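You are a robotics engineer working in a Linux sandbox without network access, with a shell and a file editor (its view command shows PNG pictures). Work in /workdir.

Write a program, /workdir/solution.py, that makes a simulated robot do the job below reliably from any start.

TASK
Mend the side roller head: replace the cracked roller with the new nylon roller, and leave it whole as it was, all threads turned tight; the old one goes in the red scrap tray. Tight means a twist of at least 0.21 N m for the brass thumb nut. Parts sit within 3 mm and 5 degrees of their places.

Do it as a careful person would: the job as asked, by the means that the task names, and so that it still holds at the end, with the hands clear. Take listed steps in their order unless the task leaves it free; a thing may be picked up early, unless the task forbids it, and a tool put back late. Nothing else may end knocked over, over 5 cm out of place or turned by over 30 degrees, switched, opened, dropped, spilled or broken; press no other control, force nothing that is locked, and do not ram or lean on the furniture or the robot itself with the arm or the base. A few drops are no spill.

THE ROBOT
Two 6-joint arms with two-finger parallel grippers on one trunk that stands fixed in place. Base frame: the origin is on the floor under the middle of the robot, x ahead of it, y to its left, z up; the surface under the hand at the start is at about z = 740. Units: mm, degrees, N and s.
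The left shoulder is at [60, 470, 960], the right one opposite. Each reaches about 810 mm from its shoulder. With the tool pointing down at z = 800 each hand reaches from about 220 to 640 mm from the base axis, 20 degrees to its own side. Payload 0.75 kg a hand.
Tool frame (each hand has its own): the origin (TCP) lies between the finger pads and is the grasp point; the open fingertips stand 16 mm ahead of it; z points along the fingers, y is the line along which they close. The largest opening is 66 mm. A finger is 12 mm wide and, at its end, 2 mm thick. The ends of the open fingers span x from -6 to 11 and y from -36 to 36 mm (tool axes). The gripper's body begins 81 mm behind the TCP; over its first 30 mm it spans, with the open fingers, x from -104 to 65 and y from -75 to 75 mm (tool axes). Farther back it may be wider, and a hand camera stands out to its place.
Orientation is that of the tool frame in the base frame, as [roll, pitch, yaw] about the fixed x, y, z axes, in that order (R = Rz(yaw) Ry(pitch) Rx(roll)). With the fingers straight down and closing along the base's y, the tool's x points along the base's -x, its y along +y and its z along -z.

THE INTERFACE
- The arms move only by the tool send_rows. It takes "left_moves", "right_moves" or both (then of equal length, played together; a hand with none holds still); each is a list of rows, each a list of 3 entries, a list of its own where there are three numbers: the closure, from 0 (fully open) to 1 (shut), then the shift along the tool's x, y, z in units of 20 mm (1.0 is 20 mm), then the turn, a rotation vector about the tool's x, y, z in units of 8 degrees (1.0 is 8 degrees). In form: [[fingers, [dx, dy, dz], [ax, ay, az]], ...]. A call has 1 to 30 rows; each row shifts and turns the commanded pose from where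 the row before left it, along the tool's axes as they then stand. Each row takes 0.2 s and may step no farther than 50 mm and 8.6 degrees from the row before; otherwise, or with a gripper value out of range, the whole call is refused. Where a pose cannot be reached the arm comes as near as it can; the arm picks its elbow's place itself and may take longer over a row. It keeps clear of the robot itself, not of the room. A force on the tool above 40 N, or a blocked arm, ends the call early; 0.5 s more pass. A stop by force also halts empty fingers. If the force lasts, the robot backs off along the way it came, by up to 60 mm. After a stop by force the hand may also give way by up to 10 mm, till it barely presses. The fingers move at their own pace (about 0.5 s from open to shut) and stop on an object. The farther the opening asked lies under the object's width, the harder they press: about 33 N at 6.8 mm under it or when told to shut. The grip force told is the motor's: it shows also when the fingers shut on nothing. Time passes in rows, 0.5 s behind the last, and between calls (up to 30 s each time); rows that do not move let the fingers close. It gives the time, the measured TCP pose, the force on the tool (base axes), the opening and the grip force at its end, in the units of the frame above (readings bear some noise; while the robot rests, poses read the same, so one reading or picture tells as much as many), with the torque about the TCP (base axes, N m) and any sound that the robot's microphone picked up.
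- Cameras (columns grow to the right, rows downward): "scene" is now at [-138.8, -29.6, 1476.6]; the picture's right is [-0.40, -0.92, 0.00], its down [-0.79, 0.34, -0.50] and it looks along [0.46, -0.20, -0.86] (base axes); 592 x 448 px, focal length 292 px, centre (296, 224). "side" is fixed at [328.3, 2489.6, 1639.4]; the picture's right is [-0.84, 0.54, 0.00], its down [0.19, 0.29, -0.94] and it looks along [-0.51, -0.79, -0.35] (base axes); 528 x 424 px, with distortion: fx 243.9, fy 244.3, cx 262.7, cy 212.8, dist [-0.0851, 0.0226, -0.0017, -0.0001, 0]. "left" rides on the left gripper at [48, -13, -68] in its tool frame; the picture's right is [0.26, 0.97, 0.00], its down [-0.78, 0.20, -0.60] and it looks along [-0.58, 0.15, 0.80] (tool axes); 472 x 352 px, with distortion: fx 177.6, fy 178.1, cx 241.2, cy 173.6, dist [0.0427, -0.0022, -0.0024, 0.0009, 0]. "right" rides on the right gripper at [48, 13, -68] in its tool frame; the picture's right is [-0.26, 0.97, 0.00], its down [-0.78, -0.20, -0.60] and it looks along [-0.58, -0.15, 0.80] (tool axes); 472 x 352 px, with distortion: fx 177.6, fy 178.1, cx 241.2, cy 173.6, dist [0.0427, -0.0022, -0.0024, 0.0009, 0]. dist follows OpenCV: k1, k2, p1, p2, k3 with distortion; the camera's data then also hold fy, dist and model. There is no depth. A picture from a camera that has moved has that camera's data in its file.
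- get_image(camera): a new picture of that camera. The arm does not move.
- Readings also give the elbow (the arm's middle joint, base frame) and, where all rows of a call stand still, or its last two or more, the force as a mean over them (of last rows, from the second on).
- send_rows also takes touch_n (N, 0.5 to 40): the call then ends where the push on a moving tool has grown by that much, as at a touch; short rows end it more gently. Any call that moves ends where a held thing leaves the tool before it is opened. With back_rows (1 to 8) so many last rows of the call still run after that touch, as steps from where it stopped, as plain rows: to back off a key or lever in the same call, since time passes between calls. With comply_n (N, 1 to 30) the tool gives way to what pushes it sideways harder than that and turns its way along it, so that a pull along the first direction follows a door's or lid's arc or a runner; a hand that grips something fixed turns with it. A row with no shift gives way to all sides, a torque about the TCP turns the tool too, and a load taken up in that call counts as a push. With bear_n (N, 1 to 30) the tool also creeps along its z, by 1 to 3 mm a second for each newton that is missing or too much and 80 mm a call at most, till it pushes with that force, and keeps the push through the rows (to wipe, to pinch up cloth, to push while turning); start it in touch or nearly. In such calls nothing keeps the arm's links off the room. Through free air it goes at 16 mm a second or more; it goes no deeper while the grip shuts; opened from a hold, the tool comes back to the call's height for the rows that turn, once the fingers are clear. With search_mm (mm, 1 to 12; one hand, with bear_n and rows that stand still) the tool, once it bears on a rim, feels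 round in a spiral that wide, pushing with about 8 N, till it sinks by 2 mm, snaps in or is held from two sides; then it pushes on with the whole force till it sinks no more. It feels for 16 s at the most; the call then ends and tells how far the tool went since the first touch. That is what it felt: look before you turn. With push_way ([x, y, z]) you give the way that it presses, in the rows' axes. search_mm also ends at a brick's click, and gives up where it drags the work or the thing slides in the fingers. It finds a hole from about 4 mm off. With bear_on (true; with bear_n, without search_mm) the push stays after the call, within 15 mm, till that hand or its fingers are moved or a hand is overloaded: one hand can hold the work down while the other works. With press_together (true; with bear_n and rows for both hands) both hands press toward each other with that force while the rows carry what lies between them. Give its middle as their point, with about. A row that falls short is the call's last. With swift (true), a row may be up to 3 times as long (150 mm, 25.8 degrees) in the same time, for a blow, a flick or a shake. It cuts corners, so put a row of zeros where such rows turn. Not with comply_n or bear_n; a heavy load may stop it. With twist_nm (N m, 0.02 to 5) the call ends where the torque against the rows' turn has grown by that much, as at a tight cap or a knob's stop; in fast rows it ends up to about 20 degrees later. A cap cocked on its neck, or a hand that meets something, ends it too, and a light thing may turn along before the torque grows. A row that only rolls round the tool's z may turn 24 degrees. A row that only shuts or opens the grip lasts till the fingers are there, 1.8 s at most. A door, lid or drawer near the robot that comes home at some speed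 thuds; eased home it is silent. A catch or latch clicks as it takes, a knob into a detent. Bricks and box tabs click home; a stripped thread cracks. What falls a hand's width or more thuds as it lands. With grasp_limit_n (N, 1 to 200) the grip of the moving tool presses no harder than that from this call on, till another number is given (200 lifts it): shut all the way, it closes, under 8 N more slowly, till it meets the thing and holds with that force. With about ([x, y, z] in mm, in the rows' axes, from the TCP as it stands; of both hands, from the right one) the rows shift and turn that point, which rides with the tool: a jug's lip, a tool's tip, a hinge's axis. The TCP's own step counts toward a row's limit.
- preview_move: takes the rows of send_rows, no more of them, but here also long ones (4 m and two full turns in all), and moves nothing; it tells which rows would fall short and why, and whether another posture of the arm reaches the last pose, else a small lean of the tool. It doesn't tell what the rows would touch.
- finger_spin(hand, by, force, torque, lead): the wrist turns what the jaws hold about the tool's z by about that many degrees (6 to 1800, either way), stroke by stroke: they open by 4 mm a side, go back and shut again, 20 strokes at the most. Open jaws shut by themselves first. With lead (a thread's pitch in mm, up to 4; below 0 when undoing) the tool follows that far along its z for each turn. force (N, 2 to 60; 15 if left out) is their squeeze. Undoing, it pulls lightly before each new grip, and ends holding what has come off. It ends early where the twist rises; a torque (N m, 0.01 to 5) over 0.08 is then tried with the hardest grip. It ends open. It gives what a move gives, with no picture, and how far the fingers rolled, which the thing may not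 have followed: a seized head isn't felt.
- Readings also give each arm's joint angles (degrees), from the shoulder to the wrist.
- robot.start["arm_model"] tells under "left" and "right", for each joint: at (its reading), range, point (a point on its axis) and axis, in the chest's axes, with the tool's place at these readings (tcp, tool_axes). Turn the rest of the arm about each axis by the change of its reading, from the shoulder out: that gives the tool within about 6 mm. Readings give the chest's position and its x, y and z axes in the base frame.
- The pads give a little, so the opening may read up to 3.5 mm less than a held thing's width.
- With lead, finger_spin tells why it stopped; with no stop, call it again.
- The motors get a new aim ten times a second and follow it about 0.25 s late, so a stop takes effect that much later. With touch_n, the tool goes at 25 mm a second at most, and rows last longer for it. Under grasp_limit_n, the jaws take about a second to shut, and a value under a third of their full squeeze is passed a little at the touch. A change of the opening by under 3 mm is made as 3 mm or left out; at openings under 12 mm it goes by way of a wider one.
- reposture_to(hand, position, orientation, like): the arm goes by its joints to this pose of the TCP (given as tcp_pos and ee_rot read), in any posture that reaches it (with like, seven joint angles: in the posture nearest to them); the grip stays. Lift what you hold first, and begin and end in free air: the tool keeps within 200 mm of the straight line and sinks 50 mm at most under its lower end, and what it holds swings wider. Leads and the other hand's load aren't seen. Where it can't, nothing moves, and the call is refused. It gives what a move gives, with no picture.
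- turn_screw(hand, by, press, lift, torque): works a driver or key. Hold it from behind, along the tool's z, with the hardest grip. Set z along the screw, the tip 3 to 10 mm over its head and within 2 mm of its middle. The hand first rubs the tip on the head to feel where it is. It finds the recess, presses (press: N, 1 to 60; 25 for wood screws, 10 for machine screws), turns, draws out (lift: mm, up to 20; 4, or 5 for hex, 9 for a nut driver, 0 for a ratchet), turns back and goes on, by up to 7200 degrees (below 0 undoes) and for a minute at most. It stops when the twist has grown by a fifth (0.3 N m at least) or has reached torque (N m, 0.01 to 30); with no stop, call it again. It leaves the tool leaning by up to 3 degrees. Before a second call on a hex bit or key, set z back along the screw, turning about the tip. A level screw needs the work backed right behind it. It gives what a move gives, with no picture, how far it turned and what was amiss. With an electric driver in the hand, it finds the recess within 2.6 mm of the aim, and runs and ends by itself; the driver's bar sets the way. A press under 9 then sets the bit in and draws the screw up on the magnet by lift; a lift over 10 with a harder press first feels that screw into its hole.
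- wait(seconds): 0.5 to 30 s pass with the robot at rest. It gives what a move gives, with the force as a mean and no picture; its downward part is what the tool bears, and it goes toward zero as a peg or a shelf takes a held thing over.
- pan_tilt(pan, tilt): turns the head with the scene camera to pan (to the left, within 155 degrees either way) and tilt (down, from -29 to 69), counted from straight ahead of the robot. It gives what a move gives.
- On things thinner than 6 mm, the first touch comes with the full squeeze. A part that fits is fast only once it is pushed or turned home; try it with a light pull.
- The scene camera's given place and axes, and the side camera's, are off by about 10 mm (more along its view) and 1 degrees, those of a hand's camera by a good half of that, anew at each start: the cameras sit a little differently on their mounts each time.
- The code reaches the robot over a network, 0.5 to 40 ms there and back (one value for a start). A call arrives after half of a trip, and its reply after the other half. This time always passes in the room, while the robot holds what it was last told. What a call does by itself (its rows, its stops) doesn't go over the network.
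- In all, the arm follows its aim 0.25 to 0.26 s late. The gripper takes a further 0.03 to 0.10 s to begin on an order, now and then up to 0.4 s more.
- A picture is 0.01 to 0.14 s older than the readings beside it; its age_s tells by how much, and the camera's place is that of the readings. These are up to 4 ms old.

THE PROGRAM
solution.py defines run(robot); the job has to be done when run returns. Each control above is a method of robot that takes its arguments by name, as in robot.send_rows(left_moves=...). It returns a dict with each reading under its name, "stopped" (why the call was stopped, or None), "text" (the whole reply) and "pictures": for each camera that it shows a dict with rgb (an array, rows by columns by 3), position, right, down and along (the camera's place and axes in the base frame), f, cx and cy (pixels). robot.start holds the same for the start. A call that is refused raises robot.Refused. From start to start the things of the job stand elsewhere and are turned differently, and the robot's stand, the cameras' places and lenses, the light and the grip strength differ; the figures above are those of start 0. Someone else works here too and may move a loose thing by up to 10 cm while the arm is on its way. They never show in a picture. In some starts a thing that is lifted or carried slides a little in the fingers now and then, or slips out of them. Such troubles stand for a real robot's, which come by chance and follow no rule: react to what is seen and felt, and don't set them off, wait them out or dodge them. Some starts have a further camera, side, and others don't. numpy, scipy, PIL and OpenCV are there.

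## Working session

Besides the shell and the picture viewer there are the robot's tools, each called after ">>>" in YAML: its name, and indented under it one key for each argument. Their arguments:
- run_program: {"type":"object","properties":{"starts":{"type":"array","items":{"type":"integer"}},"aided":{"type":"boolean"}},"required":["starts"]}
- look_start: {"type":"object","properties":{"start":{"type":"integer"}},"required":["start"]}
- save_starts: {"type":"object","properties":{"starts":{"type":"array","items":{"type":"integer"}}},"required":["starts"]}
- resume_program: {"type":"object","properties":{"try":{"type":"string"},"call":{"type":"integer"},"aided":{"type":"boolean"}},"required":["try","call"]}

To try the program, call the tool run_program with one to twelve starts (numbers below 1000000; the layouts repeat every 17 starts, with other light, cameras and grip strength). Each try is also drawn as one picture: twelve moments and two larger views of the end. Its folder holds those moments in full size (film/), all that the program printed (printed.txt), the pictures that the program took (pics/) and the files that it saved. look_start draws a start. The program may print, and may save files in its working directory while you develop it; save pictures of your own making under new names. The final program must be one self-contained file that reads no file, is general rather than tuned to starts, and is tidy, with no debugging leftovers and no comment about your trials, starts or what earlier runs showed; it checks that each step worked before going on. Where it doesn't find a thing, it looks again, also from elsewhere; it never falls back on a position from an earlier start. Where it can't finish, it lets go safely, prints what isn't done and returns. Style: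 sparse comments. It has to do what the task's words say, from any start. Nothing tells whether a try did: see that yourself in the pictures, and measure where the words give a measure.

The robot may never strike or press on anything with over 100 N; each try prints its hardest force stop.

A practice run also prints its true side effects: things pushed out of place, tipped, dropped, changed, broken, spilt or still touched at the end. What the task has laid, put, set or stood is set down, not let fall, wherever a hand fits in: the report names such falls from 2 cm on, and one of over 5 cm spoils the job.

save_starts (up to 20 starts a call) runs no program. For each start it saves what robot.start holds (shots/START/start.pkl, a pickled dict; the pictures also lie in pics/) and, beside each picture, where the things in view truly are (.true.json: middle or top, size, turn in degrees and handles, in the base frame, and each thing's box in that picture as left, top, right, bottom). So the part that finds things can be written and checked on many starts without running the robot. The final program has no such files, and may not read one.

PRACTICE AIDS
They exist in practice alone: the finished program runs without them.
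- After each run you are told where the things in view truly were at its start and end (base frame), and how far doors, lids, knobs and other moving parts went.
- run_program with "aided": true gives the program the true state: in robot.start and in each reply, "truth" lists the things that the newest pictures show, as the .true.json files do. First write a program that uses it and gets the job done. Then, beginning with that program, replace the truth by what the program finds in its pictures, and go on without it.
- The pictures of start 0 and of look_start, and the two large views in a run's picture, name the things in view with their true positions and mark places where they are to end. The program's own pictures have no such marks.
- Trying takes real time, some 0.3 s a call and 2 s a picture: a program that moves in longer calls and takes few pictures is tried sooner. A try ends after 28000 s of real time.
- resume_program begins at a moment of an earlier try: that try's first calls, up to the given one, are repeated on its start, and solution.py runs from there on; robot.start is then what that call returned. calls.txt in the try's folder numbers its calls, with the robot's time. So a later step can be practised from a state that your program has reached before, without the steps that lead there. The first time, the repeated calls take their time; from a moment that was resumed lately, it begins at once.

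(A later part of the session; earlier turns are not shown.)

```bash
cd /workdir && sed -n 1,420p src/d_job.py
```

```text
# ---------------------------------------------------------------- parts

PITCH = 1.25
THREAD_TOP = 112.
TIGHT, FIRM = .29, .38
OVER_HEAD, OVER_BENCH = 134., 50.
LEANS = range(-39, 46, 6)
HEAD = Box((-28, -113, 0), (28, 113, 121))
FOOT = Box((-42, -150, 0), (42, 150, 16))
LEAFLET = Box((160, -400, 60), (400, 400, 265))
PLATFORM = Box((-300, -700, 50), (190, 700, 92))
TRAY_WALLS = [Box((x, -70, 0), (x + 3, 70, 30)) for x in (-60, 57)] + [Box((-60, y, 0), (60, y + 3, 30)) for y in (-70, 67)]
AIMS = [(-170, -350), (-170, -150), (-160, 50), (-160, 230), (-100, 400), (20, -420), (40, -200), (50, 0), (50, 200)]


def brass(r, g, b):
    return (r > 1.9 * b) & (g > 1.45 * b) & (g > .58 * r) & (r > 1.1 * g)


def red(r, g, b):
    return (r > 1.9 * g) & (r > 1.9 * b) & (g < 1.4 * b)


def golden(r, g, b):
    return (g > 1.4 * b) & (r < 1.8 * g)


def yellowed(r, g, b):
    return (g > 1.15 * b) & (r < 1.6 * g)


def grey(r, g, b):
    return (r < 1.3 * b) & (b < 1.3 * r)


def dark(r, g, b):
    return grey(r, g, b) & (g < 1.15)


def white(r, g, b):
    return grey(r, g, b) & (g > 1.08)


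def gripper(width):
    """Points on the hull of the fingers, the gripper's body and the camera, in the tool frame."""
    fingers = [(x, side * min(width / 2 + 2 + .43 * back, 75), 16 - back) for back in range(0, 100, 12)
               for side in (-1, 1) for x in (-2 - .37 * back, 3, 8 + .2 * back)]
    body = np.mgrid[-104:66:13, -75:76:15, -111:-80:30].reshape(3, -1).T
    camera = np.mgrid[35:66:15, -36:37:12, -55:-54].reshape(3, -1).T
    return np.vstack([fingers, body, camera])


class Part:
    """A part with its seat, the top of its post and its present pose.

    Standing, it is gripped with the fingertips `tips` above its foot, where it is `width` wide. Fallen over, it
    is gripped at the height `belt`; on its side it tilts by `side`. `looks` tests its colour against the bench's."""

    def __init__(self, name, shape, seat, rim, looks, tips, width, belt, side):
        self.name, self.shape, self.seat, self.rim, self.looks = name, shape, seat, rim, looks
        self.tips, self.width, self.belt, self.side = tips, width, belt, side
        self.pose, self.on_head = seat, True
        self.opening = min(2 * shape.hi[1] + 20, 66)

    def grasp(self, lean):
        return shift(z=self.tips + 6) @ pointing(lean) @ shift(z=-10)

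    def hull(self):
        x, y, z = self.shape.hi
        if self.shape is BAR:
            return np.array([(a, b, c) for a in np.linspace(-x, x, 12) for b in (-y, y) for c in (0, z)])
        return np.vstack([circle(x, height)[0][::3] for height in (0, z)])

    def ways_to_lie(self):
        return [shift(), lying(self.shape, 180)] + [yawed(yaw) @ lying(self.shape, self.side) for yaw in range(0, 360, 30)]

    def settled(self, pose):
        """The pose split into an upright frame on the ground and the nearest attitude in which the part rests."""
        angle = min((0, self.side, 180), key=lambda angle: abs(angle - tilt(pose)))
        attitude = lying(self.shape, angle)
        centre = middle(self.shape, pose) - middle(self.shape, attitude)
        return shift(*centre) @ yawed(bearing(pose[:, 2 if angle == self.side else 0])), attitude

    def axis(self, pose):
        """The level direction across which the jaws have to close; None if any will do."""
        if self.shape is BAR or 30 < tilt(pose) < 150:
            return bearing(pose[:, 0 if self.shape is BAR else 2])

    def least_tilt(self, held):
        """The tilt nearest to upright at which the part can be set down from this grip and will not fall back."""
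        angle = np.clip(lean_in(held), LEANS[0], LEANS[-1]) - lean_in(held)
        return angle if abs(angle) < 28 else np.sign(angle) * (max(abs(angle), self.side) if abs(angle) < 108 else 180)


def thumb_nut(name, y):
    return Part(name, NUT, shift(0, y, 105), POSTS[y], golden, tips=4, width=29, belt=10.5, side=90)


def tie_bar():
    return Part('tie bar', BAR, shift(z=93) @ yawed(-90), max(POSTS.values()), grey, tips=4, width=28, belt=10, side=180)


def steel_roller(y):
    return Part('steel roller', STEEL, shift(0, y, 64), POSTS[y], dark, tips=8, width=45.5, belt=22, side=77)


def nylon_roller(y):
    return Part('nylon roller', NYLON, shift(0, y, 24), POSTS[y], white, tips=27, width=42, belt=7, side=107)


# ---------------------------------------------------------------- the job

class Job:
    def __init__(self, robot):
        self.robot = robot
        self.arms = self.left, self.right = Arm(robot, 'left'), Arm(robot, 'right')
        self.nuts = [thumb_nut('right thumb nut', min(POSTS)), thumb_nut('left thumb nut', max(POSTS))]
        self.bar = tie_bar()
        self.steels, self.nylons = [steel_roller(y) for y in POSTS], [nylon_roller(y) for y in POSTS]
        self.parts = self.nylons + self.steels + [self.bar] + self.nuts
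        self.tray = self.active = None

    # ---- seeing

    def head_bodies(self, but=None):
        return [(BASE, shift())] + AXLES + [(p.shape, p.pose) for p in self.parts if p.on_head and p is not but]

    def loose_bodies(self, arm, but=None):
        parts = [(p.shape, p.pose) for p in self.parts if not p.on_head and p not in (but, arm.load)]
        return parts + [(PLATFORM, inv(arm.head) @ shift(z=BENCH_Z))]

    def covers(self, arm, T, part=None):
        """What may hide the part, or else the head, in a picture that has the head at pose T."""
        bodies = self.loose_bodies(arm, part) + (self.head_bodies(part) if part else [])
        held = [(arm.load.shape, inv(arm.mount) @ arm.held)] if arm.load else []
        return held + [(shape, T @ pose) for shape, pose in bodies]

    def observe(self, arm):
        """Take a picture; measure the held part and correct the arm's model from what shows of the head."""
        view = arm.look()
        if arm.load:
            self.measure_load(arm, view)
        T, A = arm.expect(view)
        for slide, cov in ((0, arm.cov), (14, arm.cov + PLAY)):
            fit = Fit(view, T, A @ cov @ A.T, self.head_bodies(), self.covers(arm, T), slide)
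            view.anchored = fit.quality > .6 and fit.count > (120 if slide else 60) and fit.surprise < 7
            if view.anchored:
                arm.cov = cov
                arm.learn(fit.x, fit.cov, A)
                break
        view.T = inv(arm.camera(view))
        return view

    def measure_load(self, arm, view):
        yaw = .5 if arm.load.shape is BAR else .01
        for slide, cov in ((0, spread(1.5, 1, 1.5, 2, 4, yaw)), (24, spread(5, 1, 5, 2, 10, yaw))):
            fit = Fit(view, inv(arm.mount) @ arm.held, cov, [(arm.load.shape, shift())], slide=slide)
            if fit.quality > .55:
                arm.held = arm.mount @ fit.T
                return

    def calibrate(self, arm):
        """Measure where the hand camera really sits."""
        for aim in ((380, 250), (330, 330), (420, 200)):
            self.travel(arm, arm.vantage([aim[0], aim[1] * np.sign(arm.shoulder()[1]), 0], 260, 10))
            views = []
            for width in (18, 66):
                arm.grip(width)
                views.append(arm.look())
            arm.mount, quality = find_mount(views, arm.given)
            if quality > .8:
                return
        raise Failed(f'the {arm.side} camera does not make out its fingers')

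    def find_head(self, arm, aims):
        """Look for two brass nuts at the right distance with the head's outline under them."""
        for aim in aims:
            self.travel(arm, arm.vantage([*aim, 60], 280, 28))
            view = arm.look()
            T, eye = inv(arm.camera(view)), arm.camera(view)[:3, 3]
            nuts = [view.on_plane(T, blob.mean(0), 118) for blob in view.blobs(brass, 25)[:8]]
            for p, q in combinations(nuts, 2):
                row = (q - p) * np.sign(q[1] - p[1])
                if not 130 < np.linalg.norm(row) < 220:
                    continue
                centre = eye + ((p + q) / 2 - eye) * 170 / np.linalg.norm(row)
                fit = Fit(view, T @ shift(*centre) @ yawed(bearing(row) - 90), spread(5, 5, 8, 3, 3, 3),
                          [(shape, shift(z=-118) @ pose) for shape, pose in self.head_bodies()],
                          reaches=(8, 6, 4, 3, 2, 2))
                if fit.quality > .55:
                    arm.anchor(view, fit.T @ shift(z=-118))
                    self.travel(arm, arm.vantage([0, 0, 60], 200, 25))
                    view = self.observe(arm)
                    if view.anchored:
                        return view
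                    raise Failed(f'the {arm.side} camera has lost sight of the head')
        raise Failed('the roller head is not to be seen')

    def find_cracked(self, view):
        """The post whose nylon roller has yellowed."""
        yellow = []
        for roller in self.nylons:
            uv = outline(view, view.T @ roller.seat, [(NYLON, shift())], self.covers(self.right, view.T, roller))[1]
            r, g, b = np.median(view.colours((uv + uv.mean(0)) / 2), 0) if len(uv) > 10 else np.ones(3)
            yellow.append((r + g) / (2 * b))
        if max(yellow) < 1.2 * np.median(yellow):
            raise Failed('none of the rollers looks cracked')
        return int(np.argmax(yellow))

    def find_tray(self, arm):
        aims = [(0, -230), (0, -380), (-130, -300), (0, 230), (-180, 0)]
        aims = aims if self.tray is None else [self.tray[:2, 3]] + aims
        for _ in range(8):
            self.travel(arm, arm.vantage([*aims.pop(0), 0], 230, 20))
            view = self.observe(arm)
            for blob in view.blobs(red, 400)[:2]:
                centre, sides, angle = cv2.minAreaRect(view.on_plane(view.T, blob, 22)[:, :2].astype(np.float32))
                if 105 < min(sides) < 150 and 125 < max(sides) < 175:
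                    self.tray = shift(*centre) @ yawed(angle + 90 * (sides[0] > sides[1]))
                    return
                if 50 < min(sides) and max(sides) < 200 and np.hypot(*centre) < 500:
                    aims.insert(0, np.array(centre) + 25 * unit(centre - arm.shoulder()[:2]))
            if not aims:
                break
        raise Failed('the scrap tray is not to be seen')

    def colours_around(self, arm, view, place):
        points = apply(view.T @ place, np.vstack([circle(r, 0)[0] for r in (15, 30, 45)]))
        uv = view.pixels(points)
        return view.colours(uv[view.shows(uv) & ~covered(points, self.covers(arm, view.T))]) + 5

    def fit_part(self, arm, view, part, guess, slide):
        """How strongly the loose part shows near the guess, and its pose there."""
        ground = part.settled(guess)[0]
        cov = spread(5, 5, 5, *((.3, 8) if part.shape is BAR else (2, 2)), .01 if part.axis(guess) is None else 8)
        bodies = [(part.shape, inv(ground) @ guess)]
        fit = Fit(view, view.T @ ground, cov, bodies, self.covers(arm, view.T, part), slide)
        if (fit.quality < (.6 if tilt(guess) < 45 else .45) or fit.count < .4 * len(silhouette(fit.T, bodies))
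                or part.looks(*tints(view, fit.uv).T).mean() < .3):
            return 0, guess
        pose = inv(view.T) @ fit.T @ inv(ground) @ guess
        ground, attitude = part.settled(pose)
        if abs(tilt(attitude) - tilt(pose)) < 4:
            pose = ground @ attitude
        return (fit.evidence, pose) if self.may_lie(arm, part, pose) else (0, guess)

    def may_lie(self, arm, part, pose):
        """Whether the part would rest on something there, and not in the place of another of its kind."""
        hull = apply(pose, part.hull())
        others = [middle(p.shape, p.pose - pose) for p in self.parts if p is not part and p.shape is part.shape]
        rests = part.settled(pose)[0][2, 3] < 14 or pose[0, 3] < 100 and self.room(arm, hull, part) < 14
        return rests and hull[:, 2].min() > -14 and pose[0, 3] < 260 and all(np.linalg.norm(way) > 18 for way in others)

    def fit_any_way(self, arm, view, part, guess, slide=18):
        """As fit_part, but a roller or nut may turn out to lie in another way than guessed."""
        ground = part.settled(guess)[0]
        guesses = [guess] + ([] if part.shape is BAR else [ground @ way for way in part.ways_to_lie()])
        return max((self.fit_part(arm, view, part, pose, slide) for pose in guesses), key=lambda fit: fit[0])

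    def spot(self, arm, part, guess, fit):
        """Take a picture from close by. True if the part shows near the guess."""
        evidence, pose = fit(arm, self.observe(arm), part, guess, 18)
        if evidence > 200:
            part.pose = pose
        return evidence > 200

    def bar_poses(self, view):
        """Poses for the bar along the picture's straight edges: on the bench, on the head or leaning on it."""
        for ends in view.lines():
            for heights in ((12, 12), (117, 117), (110, 130), (130, 110), (12, 110), (110, 12), (12, 45), (45, 12)):
                a, b = view.on_plane(view.T, ends, np.array(heights)[:, None])
                x, length = unit(b - a), np.linalg.norm(b - a)
                y = unit(np.cross(UP, x))
                if 60 < length < 250:
                    for along in np.unique([110, length / 2, length - 110]):
                        yield frame(np.c_[x, y, np.cross(x, y)], a + along * x) @ shift(z=-12)

    def sightings(self, arm, part):
        """Take a picture from afar. Gives the poses where the part seems to lie, on the bench or on the head."""
        view = self.observe(arm)
        if part.shape is BAR:
            nodes = [pose for pose in self.bar_poses(view) if self.may_lie(arm, part, pose)]
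        else:
            places = [shift(x, y) for x in range(-300, 251, 50) for y in range(-600, 501, 50)]
            places += [shift(0, y, z) for y in range(-100, 101, 50) for z in (16, 64, 105)]
            nodes = [place @ way for place in places for way in part.ways_to_lie()]
        nodes = [pose for pose in nodes if apart(pose, inv(view.T)) < 380]
        fits = [self.fit_any_way(arm, view, part, guess, 6)
                for guess in sweep(view, view.T, part.shape, nodes, self.covers(arm, view.T, part))]
        return [pose for evidence, pose in sorted(fits, key=lambda fit: -fit[0]) if evidence > 200]

    def viewpoint(self, arm, part, pose):
        """A hand, this one if it can, and its pose for a close, slanting and open view of the part."""
        point, near = middle(part.shape, pose), 140 if part.shape is BAR else 85
        ways = product(self.arms, (near, near + 50, near + 120), (20, 10, 0, -20, -35), range(-120, 121, 20))
        for hand, far, lean, yaw in sorted(ways, key=lambda w: 60 * (w[0] is not arm) + w[1] / 2 - w[2] + abs(w[3]) / 3):
            tool = hand.facing(point) @ yawed(yaw) @ pointing(lean) @ shift(z=-far)
            T = inv(tool @ hand.mount)
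            if (hand.stretch(tool) > 300 and self.room(hand, apply(tool, gripper(66))) > 20 and hand.suits(tool)
                    and covered(apply(T @ pose, part.hull()), self.covers(hand, T, part)).mean() < .3):
                return hand, tool
        return arm, arm.vantage(point, 250, 3)

    def locate(self, arm, part):
        """Look closely at the loose part's last place, then all around, and closely at whatever may be it."""
        last = part.pose[:2, 3]
        guesses, ruled_out = [part.pose], []
        aims = [last + 50 * unit(arm.shoulder()[:2] - last)] + sorted(AIMS, key=lambda aim: np.hypot(*aim - last))
        while guesses or aims:
            if guesses:
                hand, tool = self.viewpoint(arm, part, guesses[0])
                self.travel(hand, tool)
                if self.spot(hand, part, guesses.pop(0), self.fit_any_way):
                    return
            else:
                point = np.r_[aims.pop(0), 0]
                hand = arm if arm.stretch(arm.facing(point) @ pointing(20)) < SPAN else self.nearer(part, shift(*point))
                self.travel(hand, hand.vantage(point, 270, 3))
                guesses = [pose for pose in self.sightings(hand, part)
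                           if sum(apart(pose, other) < 20 for other in ruled_out) < 2][:3]
                ruled_out += guesses
        raise Failed(f'the {part.name} is not to be seen')

    def height_on_post(self, arm, view, part):
        """How far above its seat the part shows on its post; None if it does not show there."""
        cov = spread(.7, .7, 3, 1, 1, .5 if part.shape is BAR else .01)
        fits = [Fit(view, view.T @ shift(z=z) @ part.seat, cov, [(part.shape, shift())], self.covers(arm, view.T, part))
                for z in np.arange(0, part.rim - part.seat[2, 3], 6)]
        fit = max(fits, key=lambda fit: fit.quality)
        pose = inv(view.T) @ fit.T
        return pose[2, 3] - part.seat[2, 3] if fit.quality > .55 and apart(pose, part.seat) < 3 else None

    def check_post(self, arm, part):
        """Look whether the part is on its post. True if it sits right down on its seat."""
        for distance, lean in ((110, 35), (150, 45)):
            self.travel(arm, arm.vantage(part.seat[:3, 3] * [1, 1, 0] + 100 * UP, distance, lean))
            height = self.height_on_post(arm, self.observe(arm), part)
            if height is not None:
                part.pose, part.on_head = shift(z=height * (height > 2.5)) @ part.seat, True
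                return height <= 2.5
        part.on_head = False
        return False

    # ---- planning

    def room(self, arm, points, but=None):
        """The least distance from the points to the things on and around the bench."""
        things = [(FOOT, shift()), (LEAFLET, shift()), (PLATFORM, inv(arm.head) @ shift(z=BENCH_Z))]
        things += [(Box((-8, -8, 0), (8, 8, top)), shift(0, y)) for y, top in POSTS.items()]
        things += [(p.shape, p.pose) for p in self.parts if p is not but] + [(wall, self.tray) for wall in TRAY_WALLS]
        return min(shape.distance(apply(inv(pose), points)).min() for shape, pose in things)

    def turned(self, arm, part, pose):
        """An upright pose of the part, turned toward the arm as far as the part's symmetry allows."""
        ahead = arm.facing(pose[:3, 3])
        return ahead @ yawed(wrapped(bearing(pose[:, 0]) - bearing(ahead[:, 0]), 180) if part.shape is BAR else 0)

    def lean_for(self, arm, part, pose, height):
        """The least lean with which the arm holds the part at that height over the pose."""
        above = shift(z=height - pose[2, 3]) @ pose
        return next((lean for lean in range(46) if arm.stretch(above @ part.grasp(lean)) <= SPAN), 90)

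    def nearer(self, part, pose):
        return min(self.arms, key=lambda arm: arm.stretch(self.turned(arm, part, pose) @ part.grasp(0)))

    def ease(self, arm, part, grasp):
        """The room that the open hand has at a grasp; none if the arm is ill placed for it."""
        room = self.room(arm, apply(grasp, gripper(part.opening)), part)
        return room if room and arm.suits(shift(z=20) @ grasp) else 0

    def grips(self, arm, part, pose, leans):
        """The ways to grip a loose part: the hand's yaw, its lean, and how far from the middle it takes hold."""
        axis, ahead = part.axis(pose), bearing(arm.shoulder() - pose[:3, 3])
        yaws = range(-125, 126, 25) if axis is None else [wrapped(axis - ahead), wrapped(axis - ahead + 180)]
        return [(yaw, lean, 0) for yaw in yaws for lean in leans]

    def grasp_for(self, arm, part, pose, grip):
        """The tool's pose for that grip, with the fingertips clear of the ground."""
        yaw, lean, along = grip
        point = apply(pose, [along, 0, part.tips + 6 if tilt(pose) < 30 else part.belt])
        yaw += bearing(arm.shoulder() - point)
        if part.axis(pose) is not None:
            yaw += wrapped(part.axis(pose) - yaw, 180)
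        grasp = shift(*point) @ yawed(yaw) @ pointing(lean) @ shift(z=-10)
        sunk = part.settled(pose)[0][2, 3] + 1 - apply(grasp, [(-2, 0, 16), (8, 0, 16)])[:, 2].min()
        return shift(z=max(sunk, 0)) @ grasp

    def tilt_after(self, arm, part, pose, grip):
        return abs(part.least_tilt(inv(self.grasp_for(arm, part, pose, grip)) @ pose))

    def plain_grip(self, arm, part, pose, least=0):
        """A grip with which this hand can go on to fit the part; None if it has to be moved or stood up first."""
        grips = sorted(self.grips(arm, part, pose, range(least, least + 17, 2)), key=lambda g: g[1] + abs(g[0]) / 5)
        return next((grip for margin in (12, 6) for grip in grips
                     if tilt(pose) < 6 and self.ease(arm, part, self.grasp_for(arm, part, pose, grip)) > margin), None)

    def any_grip(self, part):
        """The hand and grip that bring the loose part nearest to upright. The bar may be taken off its middle."""
        pose = part.pose
        choices = [(arm, grip) for arm in self.arms for grip in self.grips(arm, part, pose, LEANS)]
        choices.sort(key=lambda c: 2 * self.tilt_after(c[0], part, pose, c[1]) + abs(c[1][1]) + abs(c[1][0]) / 5)
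        for along in (0, 30, -30, 60, -60, 90, -90) if part.shape is BAR else (0,):
            for margin in (10, 5, 1):
                for arm, (yaw, lean, _) in choices:
                    if self.ease(arm, part, self.grasp_for(arm, part, pose, (yaw, lean, along))) > margin:
                        return arm, (yaw, lean, along)
        raise Failed(f'the {part.name} lies where no hand can take it')

    def serves(self, arm, part, place, users):
        """Whether the work can go on from that place: the users take the part there, or this hand tips it further."""
        ground, attitude = part.settled(place)
        pose = ground @ attitude
        if tilt(pose) < 1:
            return all(self.lean_for(user, part, self.turned(user, part, pose), 100) <= 5
                       and self.plain_grip(user, part, pose) for user in users)
        return any(self.tilt_after(arm, part, pose, grip) < tilt(pose) - 45
                   and self.ease(arm, part, self.grasp_for(arm, part, pose, grip)) > 16
                   for grip in self.grips(arm, part, pose, (LEANS[0], LEANS[-1])))
```

```bash
cd /workdir && sed -n 421,834p src/d_job.py
```

```text
    def free_places(self, arm, part, users):
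        """Poses on the bench for the held part, roomy ones first. The far right is kept for the bar."""
        attitude = lying(part.shape, part.least_tilt(arm.held))
        yaws, right = ((0,), -300) if part.shape is BAR else (range(-100, 101, 25), -120)
        near = shift(-110, right if arm is self.right else 200)
        for first, around, margin in ((right, 45, 18), (-360, 22, 8)):
            grid = [(shift(x, y), yaw) for x in range(-215, -79, 15) for y in range(first, 301, 20) for yaw in yaws]
            for spot, yaw in sorted(grid, key=lambda entry: apart(entry[0], near) + abs(entry[1]) / 3):
                place = self.turned(arm, part, spot @ yawed(90)) @ yawed(yaw) @ attitude
                if (self.room(arm, apply(place, part.hull()), part) > around
                        and self.ease(arm, part, place @ inv(arm.held)) > margin and self.serves(arm, part, place, users)):
                    yield place

    # ---- moving

    def park(self, arm):
        side = np.sign(arm.shoulder()[1])
        self.travel(arm, arm.facing(apply(inv(arm.head), [260, 350 * side, BENCH_Z + 260])) @ pointing(0))
        self.active = None

    def travel(self, arm, goal):
        """Go up, across and down to the goal. A load is carried low where nothing tall is near."""
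        if self.active not in (None, arm):
            self.park(self.active)
        self.active = arm
        hull = np.vstack([gripper(arm.width)] + ([apply(arm.held, arm.load.hull())] if arm.load else []))
        path = []
        for pose in arm.between(arm.pose(), goal, 24):
            points = apply(pose, hull)
            tall = (HEAD.distance(points * [1, 1, 0]) < 40) | (apply(arm.head, points)[:, 0] < PLATFORM.hi[0] + 10)
            rise = (np.where(tall | (not arm.load), OVER_HEAD, OVER_BENCH) - points[:, 2]).max()
            path.append(arm.within_reach(shift(z=rise) @ pose) if rise > 0 else pose)
        if arm.go(*path, goal):
            raise Failed(f'the {arm.side} arm has met something on its way')

    def clasp(self, arm, part):
        """Shut the fingers on the part. False if they do not hold it."""
        arm.grip(0)
        if arm.holds(part):
            arm.take_on(part, inv(arm.pose()) @ part.pose)
        else:
            arm.grip(part.opening)
        return arm.load is part

    def let_go(self, arm, pose, on_head=False):
        part, arm.load = arm.load, None
        part.pose, part.on_head = pose, on_head
        arm.grip(part.opening)

    def rise(self, arm, height):
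        arm.go(arm.within_reach(shift(z=height) @ arm.pose()), step=12)

    def reach_for(self, arm, part, grasp):
        """Bring the open fingers down around a part on the head."""
        over = max(part.rim, part.pose[2, 3] + part.shape.hi[2]) - apply(grasp, [0, 0, 16])[2]
        self.travel(arm, arm.within_reach(shift(z=over + 50) @ grasp))
        arm.grip(part.opening)
        self.observe(arm)
        arm.go(shift(z=max(over + 12, 24)) @ grasp, step=12)
        if not self.observe(arm).anchored:
            raise Failed(f'the {arm.side} camera has lost sight of the head')
        arm.go(arm.above(grasp, 20), step=8, lead=1)
        if not arm.glide(grasp):
            raise Failed(f'something is in the way of the {part.name}')

    def draw_off(self, arm, part):
        """Lift the held part straight up off its post."""
        pose = upright(arm.pose() @ arm.held)
        clear = shift(*(part.seat - pose)[:2, 3], part.rim + 14 - pose[2, 3]) @ pose @ inv(arm.held)
        for _ in range(4):
            arm.go(clear, step=6)
            if (arm.pose() @ arm.held)[2, 3] > part.rim + 6:
                self.observe(arm)
                return
        self.let_go(arm, part.seat, True)
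        raise Failed(f'the {part.name} does not come off its post')

    def take_off(self, arm, part):
        pose = self.turned(arm, part, part.pose)
        lean = self.lean_for(arm, part, pose, part.rim + 20)
        for _ in range(3):
            self.reach_for(arm, part, pose @ part.grasp(lean))
            if self.clasp(arm, part):
                return self.draw_off(arm, part)
        raise Failed(f'the fingers find no hold on the {part.name}')

    def pick_up(self, arm, part, grip):
        """True if the loose part is still where it was seen and comes up in the fingers."""
        before = part.pose
        self.travel(arm, shift(z=40) @ self.grasp_for(arm, part, before, grip))
        arm.grip(part.opening)
        if not self.spot(arm, part, before, self.fit_part) or apart(before, part.pose) > 12:
            return False
        grasp = self.grasp_for(arm, part, part.pose, grip)
        arm.go(shift(z=20) @ grasp, step=8, lead=1)
        arm.go(grasp, step=5, lead=1, touch_n=12)
        if arm.miss(grasp)[2] < -5 or not self.clasp(arm, part):
            return False
        if grip[2]:
            self.pull_clear(arm)
            return False
        pose = arm.pose() @ arm.held
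        arm.go(shift(z=30) @ (upright(pose) if part.shape is BAR else pose) @ inv(arm.held), step=10)
        self.observe(arm)
        return True

    def pull_clear(self, arm):
        """Slide the gripped part along the bench to where there is most room, and let go of it."""
        part, grasp = arm.load, arm.pose()

        def room_after(move):
            return min(self.ease(arm, part, move @ grasp), self.room(arm, apply(move @ grasp @ arm.held, part.hull()), part))

        ways = [rot([0, 0, angle])[:, 0] for angle in range(0, 360, 20)]
        way = max(ways, key=lambda way: sum(room_after(shift(*way * far)) for far in (15, 30, 45, 60)))
        arm.go(shift(*way * 60) @ grasp, step=6, lead=1, touch_n=15)
        self.let_go(arm, arm.pose() @ arm.held)

    def lower(self, arm, pose, within=2.):
        """Lower the held part toward the pose until it bears on something; give its height over the pose."""
        height = (arm.pose() @ arm.held)[2, 3] - pose[2, 3]
        for _ in range(6):
            touched = arm.go(shift(z=-8) @ pose @ inv(arm.held), step=4, lead=0, touch_n=4)
            before, height = height, (arm.pose() @ arm.held)[2, 3] - pose[2, 3]
            if touched and height < within or before - height < 1:
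                break
        return height

    def set_down(self, arm, place, ground=None):
        """Stand the held part at the place. False if the ground there has another colour or lies higher."""
        self.travel(arm, shift(z=45) @ place @ inv(arm.held))
        view = self.observe(arm)
        if ground and ground(*self.colours_around(arm, view, place).T).mean() < .85:
            return False
        arm.go(shift(z=15) @ place @ inv(arm.held), step=10)
        if self.lower(arm, place, 4) > 9:
            self.rise(arm, 30)
            return False
        self.let_go(arm, arm.pose() @ arm.held)
        self.rise(arm, 45)
        return True

    def put_aside(self, arm, users=()):
        part = arm.load
        taken = []
        for place in self.free_places(arm, part, users):
            if any(apart(place, other) < 50 for other in taken):
                continue
            if self.set_down(arm, place):
                return
            taken.append(place)
        raise Failed(f'there is no room on the bench for the {part.name}')

    def slip_on(self, arm, part, rest):
        """Put the held part over its post and lower it to the height where it rests."""
        seat, enough = self.turned(arm, part, part.seat), max(2, (part.rim - rest) / 10)
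        rim, bottom = shift(z=part.rim - seat[2, 3]) @ seat, shift(z=rest - seat[2, 3]) @ seat
        aside = shift(y=-2 * arm.mount[1, 3] * (part.shape is BAR))
        for _ in range(4):
            self.travel(arm, arm.within_reach(shift(z=45) @ rim @ inv(arm.held) @ aside))
            self.observe(arm)
            arm.go(arm.above(rim @ inv(arm.held), 26), step=10)
            if not self.observe(arm).anchored:
                continue
            arm.glide(rim @ inv(arm.held), 4)
            height = self.lower(arm, bottom)
            for _ in range(3):
                if height < enough:
                    break
                arm.rows([STILL] * 5, bear_n=5, search_mm=3, push_way=(-arm.pose()[2, :3]).tolist())
                before, height = height, self.lower(arm, bottom)
                if before - height < 2 or apart(arm.pose() @ arm.held, seat) > 8:
                    break
            if height < enough and apart(arm.pose() @ arm.held, seat) < 8:
                return
            self.draw_off(arm, part)
        raise Failed(f'the {part.name} does not go onto its post')

    # ---- threads

    def strokes(self, arm, nut):
        """The grip in the middle of a stroke, the stroke's axis and half its sweep.

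        A nearly upright hand just rolls. One that has to lean swings about the post, in short strokes.
        The fingertips keep their height over the tie bar while the nut runs along its thread."""
        pose = arm.facing(nut.seat[:3, 3] + (9 - nut.tips) * UP)
        lean = self.lean_for(arm, nut, pose, pose[2, 3] + 5)
        if lean <= 6:
            grasp = pose @ nut.grasp(lean)
            return grasp, grasp[:3, 2], 160
        return pose @ nut.grasp(self.lean_for(arm, nut, pose @ yawed(45), pose[2, 3] + 5)), -UP, 45

    def stroke_pose(self, arm, nut, angle):
        grasp, axis, _ = self.strokes(arm, nut)
        return turn_about(apply(grasp, [0, 0, 10]), axis * angle) @ grasp

    def angle(self, arm, nut):
        grasp, axis, _ = self.strokes(arm, nut)
        return gap(grasp, arm.pose())[3:] @ axis

    def swing(self, arm, nut, start, end, pace=24, press=0., arch=0., **options):
        """Set the fingers, then turn the hand between two angles of the stroke. True if stopped early."""
        if self.strokes(arm, nut)[2] > 90:
            n = int(abs(end - start) / pace) + 1
            return arm.rows([STILL] + [np.array([0, 0, press, 0, 0, end - start]) / n] * n, **options)
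        poses = [shift(z=arch * np.sin(np.pi * t ** .7) - press * t) @ self.stroke_pose(arm, nut, start + (end - start) * t)
                 for t in np.linspace(0, 1, int(abs(end - start) / 7.5) + 2)]
        return arm.follow(poses[1:], origin=poses[0], first=[STILL], **options)

    def swing_open(self, arm, nut, angle):
        """A leaning hand sags as the arm draws in, so it goes back in an arch."""
        arm.closure, start = 1 - 42 / 66, self.angle(arm, nut)
        if self.swing(arm, nut, start, angle, arch=abs(angle - start) / 13, twist_nm=.2):
            raise Failed(f'the fingers have caught on something beside the {nut.name}')
        self.centre_on(arm, nut, angle)

    def centre_on(self, arm, nut, angle):
        for allowed in (2, 4, 4):
            miss = arm.miss(self.stroke_pose(arm, nut, angle)) * [1, 1, 1, 0]
            if np.linalg.norm(miss) > allowed:
                arm.trim(.6 * miss)

    def stroke(self, arm, nut, start, end, **options):
        """Go back to the start with open fingers and turn the nut to the end. True if stopped early."""
        self.swing_open(arm, nut, start)
        arm.closure = 1 - 18 / 66
        if self.swing(arm, nut, start, end, **options):
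            arm.grip(42)
            self.centre_on(arm, nut, self.angle(arm, nut))
            return True
        if not arm.holds(nut):
            raise Failed(f'the fingers find no hold on the {nut.name}')
        height = np.clip(nut.pose[2, 3] + (start - end) / 360 * PITCH, nut.seat[2, 3], THREAD_TOP)
        nut.pose = shift(z=height - nut.seat[2, 3]) @ nut.seat
        return False

    def reach_for_nut(self, arm, nut):
        """The hand stops a little high, as it settles once the wrist turns. Gives half a stroke's sweep."""
        grasp, _, half = self.strokes(arm, nut)
        self.reach_for(arm, nut, shift(z=4) @ grasp)
        return half

    def unscrew(self, arm, nut):
        half = self.reach_for_nut(arm, nut)
        for turns in (max(THREAD_TOP - nut.pose[2, 3], 0) / PITCH + .7, 1, 1, 2, 2):
            for _ in range(int(np.ceil((360 * turns - half) / (2 * half)))):
                self.stroke(arm, nut, half, -half)
            self.stroke(arm, nut, half, 0)
            before = arm.pose()
            arm.go(shift(z=24) @ before, step=5, touch_n=10)
            if arm.pose()[2, 3] > before[2, 3] + 6:
                arm.take_on(nut, inv(before) @ nut.pose)
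                return self.draw_off(arm, nut)
        raise Failed(f'the {nut.name} does not come off')

    def screw_down(self, arm, nut):
        """Run the nut down, then tighten it in small steps. True if it has taken the twist."""
        half = self.reach_for_nut(arm, nut)
        for i in range(int(9 * 180 / half)):
            pace = 24 if nut.pose[2, 3] > nut.seat[2, 3] + 2.5 else 8
            if self.stroke(arm, nut, -half, half, pace=pace, press=2 * (2 * i * half < 360), twist_nm=.15):
                break
        self.stroke(arm, nut, -30, -22)
        felt = [0]
        while len(felt) < 15 and felt[-1] < FIRM:
            arm.rows([np.r_[0, 0, 0, -4 * arm.pose()[2, :3]], STILL])
            felt.append(arm.twist_felt())
        self.swing_open(arm, nut, 0)
        self.rise(arm, 45)
        return max(felt) > TIGHT

    # ---- the steps

    def make_handy(self, arm, part, least=0):
        """Find a loose part, and move it or tip it until it stands where this hand can take it. Gives that grip."""
        for _ in range(8):
            self.locate(arm, part)
            grip = self.plain_grip(arm, part, part.pose, least)
            if grip:
                return grip
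            helper, grip = self.any_grip(part)
            if self.pick_up(helper, part, grip):
                self.put_aside(helper, [arm])
        raise Failed(f'the {part.name} does not come to stand within reach')

    def take(self, arm, part, least=0):
        if part.on_head:
            return self.unscrew(arm, part) if part.shape is NUT else self.take_off(arm, part)
        if not any(self.pick_up(arm, part, self.make_handy(arm, part, least)) for _ in range(5)):
            raise Failed(f'the fingers find no hold on the {part.name}')

    def lay_ready(self, part):
        """Get the part off the head and onto a free place where the hand that is to fit it can take it."""
        arm = self.nearer(part, part.seat)
        if not part.on_head:
            self.make_handy(arm, part)
            if self.room(arm, apply(part.pose, part.hull()), part) > 20 and not self.in_tray(part):
                return
        self.take(arm, part)
        self.put_aside(arm, [arm])

    def in_tray(self, part):
        return (abs(middle(part.shape, inv(self.tray) @ part.pose)) < (50, 60, 40)).all()

    def scrap(self, part):
        arm = self.nearer(part, part.seat)
        if not part.on_head:
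            self.locate(arm, part)
            if self.in_tray(part):
                return
        self.find_tray(arm)
        self.take(arm, part)
        if not self.set_down(arm, arm.facing(self.tray[:3, 3] + 4 * UP), red):
            raise Failed('the scrap tray is not free below the hand')

    def fit_on(self, part):
        arm = self.nearer(part, part.seat)
        rest = THREAD_TOP if part.shape is NUT else part.seat[2, 3]
        if not part.on_head or part.pose[2, 3] > rest + 2.5:
            self.take(arm, part, self.lean_for(arm, part, self.turned(arm, part, part.seat), part.rim + 26))
            self.slip_on(arm, part, rest)
            self.let_go(arm, shift(z=rest - part.seat[2, 3]) @ part.seat, True)
            self.rise(arm, part.rim + 45 - rest - part.tips)
        tight = part.shape is not NUT or self.screw_down(arm, part)
        if not self.check_post(arm, part):
            if part.shape is NUT and part.on_head and tight:
                self.unscrew(arm, part)
            raise Failed(f'the {part.name} does not sit on its seat')
        if not tight:
            raise Failed(f'the {part.name} is not tight')

    def survey(self):
        self.calibrate(self.left)
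        self.calibrate(self.right)
        view = self.find_head(self.right, [(470, -80), (470, -200), (450, 50), (380, -120), (560, -120), (470, -320)])
        post = self.find_cracked(view)
        self.old, self.new, self.steel = self.nylons[post], nylon_roller(list(POSTS)[post]), self.steels[post]
        self.old.name, self.old.looks = 'cracked roller', yellowed
        self.new.name, self.new.on_head, self.new.pose = 'new nylon roller', False, shift(-100, 200)
        self.find_tray(self.right)
        self.left.head = self.right.head
        self.find_head(self.left, [(0, 0), (0, -70), (-50, 40), (50, -20)])
        self.parts.append(self.new)

    def steps(self):
        right_nut, left_nut = self.nuts
        return [('lay the new roller ready', self.lay_ready, self.new),
                ('take off the left thumb nut', self.lay_ready, left_nut),
                ('take off the right thumb nut', self.lay_ready, right_nut),
                ('take off the tie bar', self.lay_ready, self.bar),
                ('take off the steel roller', self.lay_ready, self.steel),
                ('put the cracked roller in the scrap tray', self.scrap, self.old),
                ('fit the new roller', self.fit_on, self.new),
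                ('refit the steel roller', self.fit_on, self.steel),
                ('refit the tie bar', self.fit_on, self.bar),
                ('refit and tighten the right thumb nut', self.fit_on, right_nut),
                ('refit and tighten the left thumb nut', self.fit_on, left_nut)]

    # ---- troubles

    def free_hand(self):
        """Set down what the working hand still holds, or note where it lost it, and bring the hand clear."""
        arm = self.active
        if arm is None:
            return
        part, arm.load = arm.load, None
        arm.rows([STILL] * 3)
        if part and arm.holds(part):
            arm.load = part
            return self.put_aside(arm)
        if part:
            below = upright(arm.pose() @ arm.held)
            part.pose = shift(z=-below[2, 3]) @ below
        arm.grip(arm.width + 10)
        self.rise(arm, max(OVER_HEAD + 10 - (arm.pose() @ arm.tip())[2, 3], 5))
        arm.grip(66)

    def attempt(self, step, *parts):
        """Do a step. After a failure, look whether its part is on its post and try again."""
        for tries in range(6):
            try:
                if tries:
                    self.free_hand()
                    for part in parts:
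                        if apart(part.pose, part.seat) < 40:
                            self.check_post(self.nearer(part, part.seat), part)
                return step(*parts)
            except Failed as failure:
                trouble = failure
        raise trouble

    def withdraw(self):
        self.free_hand()
        if self.active:
            self.park(self.active)


def run(robot):
    job, steps = Job(robot), None
    try:
        job.attempt(job.survey)
        steps = job.steps()
        while steps:
            job.attempt(*steps[0][1:])
            steps.pop(0)
        print('The roller is replaced and the head is whole again.')
    except (Failed, robot.Refused) as trouble:
        left = '; '.join(step[0] for step in steps) if steps else 'the whole job'
        print(f'Stopped because {trouble}. Not done: {left}.')
    try:
        job.attempt(job.withdraw)
    except (Failed, robot.Refused) as trouble:
        print(f'The hands are not clear because {trouble}.')
```

```bash
cd /workdir && cat dev/t.sh; ls runs | tail -15; dev/t.sh 035_start3 130 200 260
```

```text
#!/bin/bash
# t.sh run from to [width]: trace lines between two calls
awk -v a=$2 -v b=$3 '/^\[/{n=substr($1,2)+0} n>=a&&n<=b' runs/$1/out.txt | sed -E "s/ r=[0-9]+\]/]/; s/the force on the tool changed by as much as was asked[^}]*/touch/; s/; the commanded pose[^}]*//; s/ +/ /g; s/\[ /[/g; s/ \]/]/g" | cut -c1-${4:-200}
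032_start3
033_start10
034_start10
035_start1
035_start10
035_start12
035_start14
035_start16
035_start19
035_start2
035_start21
035_start22
035_start3
035_start5
035_start7
[130 t=272] set_down R [-110. -300. 0.] -> True tcp[-115.1 -302.3 63.6] w47.8 F[-0.3, -0.1, -2.0] tw-0.01
[130 t=272] ===== checkpoint 5 call 130
[130 t=272] ===== take off the steel roller
[133 t=278] observe R -> view head q0.75 n789 x[-0.3 0.2 -0.2 0. 0.1 0.1]
[135 t=280] observe R -> view head q0.70 n759 x[-0.5 -0.1 -0.4 -0. 0. -0.]
[142 t=286] glide [0. -0. 88.] -> True tcp[-0.2 -0.7 88.8] w65.8 F[-0.5, -0.3, 1.0] tw-0.00
[142 t=286] reach_for R steel roller [0. -0. 88.] -> None tcp[-0.2 -0.7 88.8] w65.8 F[-0.5, -0.3, 1.0] tw-0.00
[143 t=287] clasp R steel roller -> True tcp[-0.1 -0.2 88.7] w44.2 load[-0. 0. 64.] tilt[0.1 0.1] F[-0.4, -0.3, 6.7] tw0.03
[145 t=291] NOTE {'stopped in row 1 (right hand)': 'the held thing left the tool} 
[145 t=291] draw_off R steel roller RAISED Failed a part has slipped out of the right hand
[145 t=291] FAILED TRY: a part has slipped out of the right hand
[145 t=291] ===== checkpoint 5_145 call 145
[149 t=295] free_hand -> None
[151 t=297] observe R -> view head q0.63 n902 x[-0.3 -0.1 -0. 0.1 -0. 0.]
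[151 t=297] height_on_post R view steel roller -> None part q0.23 n180 x[-0.2 0.1 -0.5 0.1 -0.2 -0.] | part q0.22 n180 x[-0.1 0.3 5.2 0. -0.2 0.] | part q0.18 n160 x[-0.4 0.3 -0.5 -0.1 -0.1 -0.]
[153 t=299] observe R -> view head q0.67 n917 x[0. 0.3 0.2 0.1 -0. 0.]
[153 t=299] height_on_post R view steel roller -> None part q0.25 n178 x[-0.4 0.3 -2.7 -0.4 -0.4 -0.] | part q0.24 n178 x[-0.5 0.3 -0. 0. -0.4 0.] | part q0.21 n184 x[-0.1 -0. -1.7 0.3 -0.3 0.]
[155 t=303] observe R -> view head q0.68 n1058 x[-0.3 -0.4 -0.1 0. 0.1 -0.]
[155 t=303] spot R steel roller [-1.6 0.3 0.] fit_any_way -> False [-1.6 0.3 0.] tilt0 TRUE [-10. 3. 100.]t16 
[157 t=304] observe R -> view head q0.67 n1136 x[0.1 -0.1 -0.2 0. 0. -0.]
[157 t=304] sightings R steel roller -> ([-56.6 52.2 32.5] [-8.5 -2. 129.1] [-91.7 180.4 17.1]) tilt77 tilt180 tilt77 TRUE [-10. 3. 100.]t16 part q1.00 n32 x[-0.7 -1.3 -1.4 0.2 -0. -0.] | part q1.00 n32 x[-0.7 -1.3 -1.4 0.2 -0. -0.] | part q1.00 n28 x[-2.5 11.
[159 t=330] observe R -> view head q0.72 n895 x[-0.3 -0.2 0.1 0. -0.1 -0.]
[159 t=330] spot R steel roller [-56.6 52.2 32.5] fit_any_way -> False [-1.6 0.3 0.] tilt0 TRUE [-9. 3. 100.]t16 part q0.33 n195 x[2.1 -13.4 -4.6 0.8 0.2 -1.] | part q0.33 n195 x[2.1 -13.4 -4.6 0.8 0.2 -1.] | part q0.27 n169 x[-1.7 11.9 0.6 -0.7 -0.1 -3.9]
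[161 t=332] observe R -> view head q0.61 n936 x[-0.1 0.2 -0.3 0.1 -0. 0.]
[161 t=332] spot R steel roller [-8.5 -2. 129.1] fit_any_way -> False [-1.6 0.3 0.] tilt0 TRUE [-9. 3. 100.]t16 part q0.48 n165 x[-5.9 -2.1 -1. 1.2 -1.1 -0.] | part q0.37 n194 x[-7.2 3.2 -3. -0.2 -0.8 0.1] | part q0.30 n164 x[-3.9 -3.7 0.6 0.4 -0.7 -8.6]
[163 t=337] observe R -> view head q0.84 n224 x[0.4 0.1 -0.3 0. -0. -0.]
[163 t=337] spot R steel roller [-91.7 180.4 17.1] fit_any_way -> False [-1.6 0.3 0.] tilt0 TRUE [-9. 3. 100.]t16 part q0.24 n181 x[-12.3 -11.3 -8.6 0.6 -0.5 4.5] | part q0.23 n176 x[-4.4 -13.4 -6.2 0.8 -0.6 0.1] | part q0.22 n195 x[2.2 10.4 -5.9 -0.7 -0.9 4.]
[165 t=341] observe R -> view head q0.65 n932 x[-0. 0.1 0.1 0. 0.1 -0.]
[165 t=341] sightings R steel roller -> ([-4.4 -82.1 128.8] [-5.2 76.5 81.8] [-5.8 5.9 71.1]) tilt180 tilt77 tilt0 TRUE [-10. 3. 100.]t16 part q1.00 n88 x[1.2 -1. -2.6 -0.1 -0.2 0.] | part q1.00 n88 x[1.2 -1. -2.6 -0.1 -0.2 0.] | part q1.00 n41 x[-10.6 4.2 -3.
[167 t=368] observe R -> view head q0.61 n864 x[-0. -0.1 0.5 0. -0. -0.1]
[167 t=368] spot R steel roller [-4.4 -82.1 128.8] fit_any_way -> False [-1.6 0.3 0.] tilt0 TRUE [-10. 3. 100.]t16 part q0.28 n191 x[5.3 6. -3. -0.2 0. 0.] | part q0.28 n190 x[-4.9 -5.9 -3.5 0.3 0.1 0.] | part q0.26 n188 x[-5.8 1.2 -10.3 -0.1 -0.7 0.4]
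[169 t=371] observe R -> view(free) head q0.58 n675 x[-0.3 0.1 -0.2 -0. 0. 0.] | head q0.58 n675 x[-0.3 0.1 -0.2 -0.1 -0. -0.]
[169 t=371] spot R steel roller [-5.2 76.5 81.8] fit_any_way -> False [-1.6 0.3 0.] tilt0 TRUE [-10. 3. 100.]t16 part q0.51 n157 x[5.2 8.3 -4.4 -0.4 -0.5 -0.] | part q0.36 n184 x[11.4 7.8 0.7 -0.4 0.2 -5.4] | part q0.35 n159 x[-7.2 -14.4 9.7 0.9 -1.5 0.3]
[171 t=374] observe R -> view(free) head q0.57 n902 x[-0.2 0.1 0.1 -0. -0.1 0.] | head q0.57 n902 x[-0.2 0.1 0.1 -0. -0. 0.]
[171 t=374] spot R steel roller [-5.8 5.9 71.1] fit_any_way -> False [-1.6 0.3 0.] tilt0 TRUE [-10. 3. 100.]t16 part q0.40 n163 x[-3.2 4.9 11. -0.2 -1. -7.1] | part q0.37 n171 x[-6.3 1.6 9.1 -0.2 -0.3 12.1] | part q0.32 n192 x[-8. 1.2 15.3 -0.5 -0.8 0.]
[173 t=378] observe R -> view head q0.70 n1021 x[0.5 -0.2 0. 0. -0. -0.]
[173 t=378] sightings R steel roller -> ([-166.5 130.2 15.9]) tilt77 TRUE [-10. 3. 100.]t16 part q0.97 n34 x[12.8 0.2 -6.8 0. 0.8 -0.] | part q0.71 n59 x[-4.8 -4. 2.9 0.2 -0.2 1.7] | part q0.67 n55 x[6.1 -11.4 -5. 0.8 0.6 -4.6]
[175 t=403] observe R -> view head q0.65 n1002 x[0.2 0. -0.1 -0. -0. -0.]
[175 t=403] spot R steel roller [-166.5 130.2 15.9] fit_any_way -> False [-1.6 0.3 0.] tilt0 TRUE [-10. 3. 100.]t16 part q0.91 n33 x[11.1 0.3 -2.7 0. 0.7 -0.] | part q0.79 n38 x[8.9 -2.1 -2.9 0.1 0.6 0.2] | part q0.79 n38 x[8.9 -2.1 -2.9 0.1 0.6 0.2]
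[177 t=408] observe R -> view(free) head q0.60 n933 x[-0.3 -0.7 0.7 0. 0.2 -0.] | head q0.59 n935 x[-0.2 -0.4 0.1 -0. 0.1 -0.]
[177 t=408] sightings R steel roller -> ([247.8 78.7 21.5] [-15.1 82.9 34.2] [3.8 88.5 26.6]) tilt77 tilt77 tilt77 TRUE [-10. 3. 100.]t16 part q0.80 n25 x[2.7 -0.5 2.1 -0.1 -0. 9.4] | part q0.71 n163 x[-1.2 -1.2 1.7 0.5 0.3 0.] | part q0.71 n163 x[-1.2 -1.2 1.
[179 t=433] observe R -> view head q0.63 n926 x[0.2 0.2 0.2 -0. 0. 0.]
[179 t=433] spot R steel roller [247.8 78.7 21.5] fit_any_way -> True [253.5 61.2 27.4] tilt77 TRUE [-10. 3. 100.]t16 part q0.52 n199 x[18.8 2.5 6. -0.2 1.4 5.2] | part q0.50 n188 x[3.9 7.3 6.9 -0.5 0.3 0.6] | part q0.50 n188 x[3.9 7.3 6.9 -0.5 0.3 0.6]
[179 t=433] any_grip steel roller RAISED Failed the steel roller lies where no hand can take it
[179 t=433] make_handy R steel roller RAISED Failed the steel roller lies where no hand can take it
[179 t=433] FAILED TRY: the steel roller lies where no hand can take it
[179 t=433] ===== checkpoint 5_179 call 179
[183 t=438] free_hand -> None
[185 t=439] observe R -> view head q0.67 n931 x[0.2 -0.5 -0. -0.1 -0. 0.]
[185 t=439] spot R steel roller [253.5 61.2 27.4] fit_any_way -> True [256.9 63.7 31.1] tilt77 TRUE [-10. 3. 100.]t16 part q0.61 n199 x[-7.3 -4.5 1.2 0.2 -1.8 3.6] | part q0.56 n194 x[-0.3 3.5 3.6 -0.2 1.5 -2.9] | part q0.56 n194 x[-0.3 3.5 3.6 -0.2 1.5 -2.9]
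[185 t=439] any_grip steel roller RAISED Failed the steel roller lies where no hand can take it
[185 t=439] make_handy R steel roller RAISED Failed the steel roller lies where no hand can take it
[185 t=439] FAILED TRY: the steel roller lies where no hand can take it
[185 t=439] ===== checkpoint 5_185 call 185
[189 t=444] free_hand -> None
[191 t=446] observe R -> view head q0.65 n941 x[-0.3 0.3 0.1 0. 0. 0.]
[191 t=446] spot R steel roller [256.9 63.7 31.1] fit_any_way -> True [257.7 64.4 31.8] tilt77 TRUE [-10. 3. 100.]t16 part q0.49 n192 x[-0.6 0.6 0.7 -0. 1.1 -2.1] | part q0.49 n192 x[-0.6 0.6 0.7 -0. 1.1 -2.1] | part q0.46 n198 x[3.6 -7.8 7. 0.9 -0.3 -0.]
[191 t=446] any_grip steel roller RAISED Failed the steel roller lies where no hand can take it
[191 t=446] make_handy R steel roller RAISED Failed the steel roller lies where no hand can take it
[191 t=446] FAILED TRY: the steel roller lies where no hand can take it
[191 t=446] ===== checkpoint 5_191 call 191
[195 t=451] free_hand -> None
[197 t=452] observe R -> view head q0.66 n945 x[0.3 0.2 0.1 0. -0. 0.]
[197 t=452] spot R steel roller [257.7 64.4 31.8] fit_any_way -> True [254.7 64.8 32.] tilt77 TRUE [-10. 3. 100.]t16 part q0.54 n195 x[-2.2 -0.1 0.2 -0.1 0. 8.8] | part q0.54 n195 x[-2.2 -0.1 0.2 -0.1 0. 8.8] | part q0.51 n198 x[-0.5 7.3 5.5 -0.4 -0.3 -6.5]
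[197 t=452] any_grip steel roller RAISED Failed the steel roller lies where no hand can take it
[197 t=452] make_handy R steel roller RAISED Failed the steel roller lies where no hand can take it
[197 t=452] FAILED TRY: the steel roller lies where no hand can take it
[197 t=452] ===== checkpoint 5_197 call 197
```

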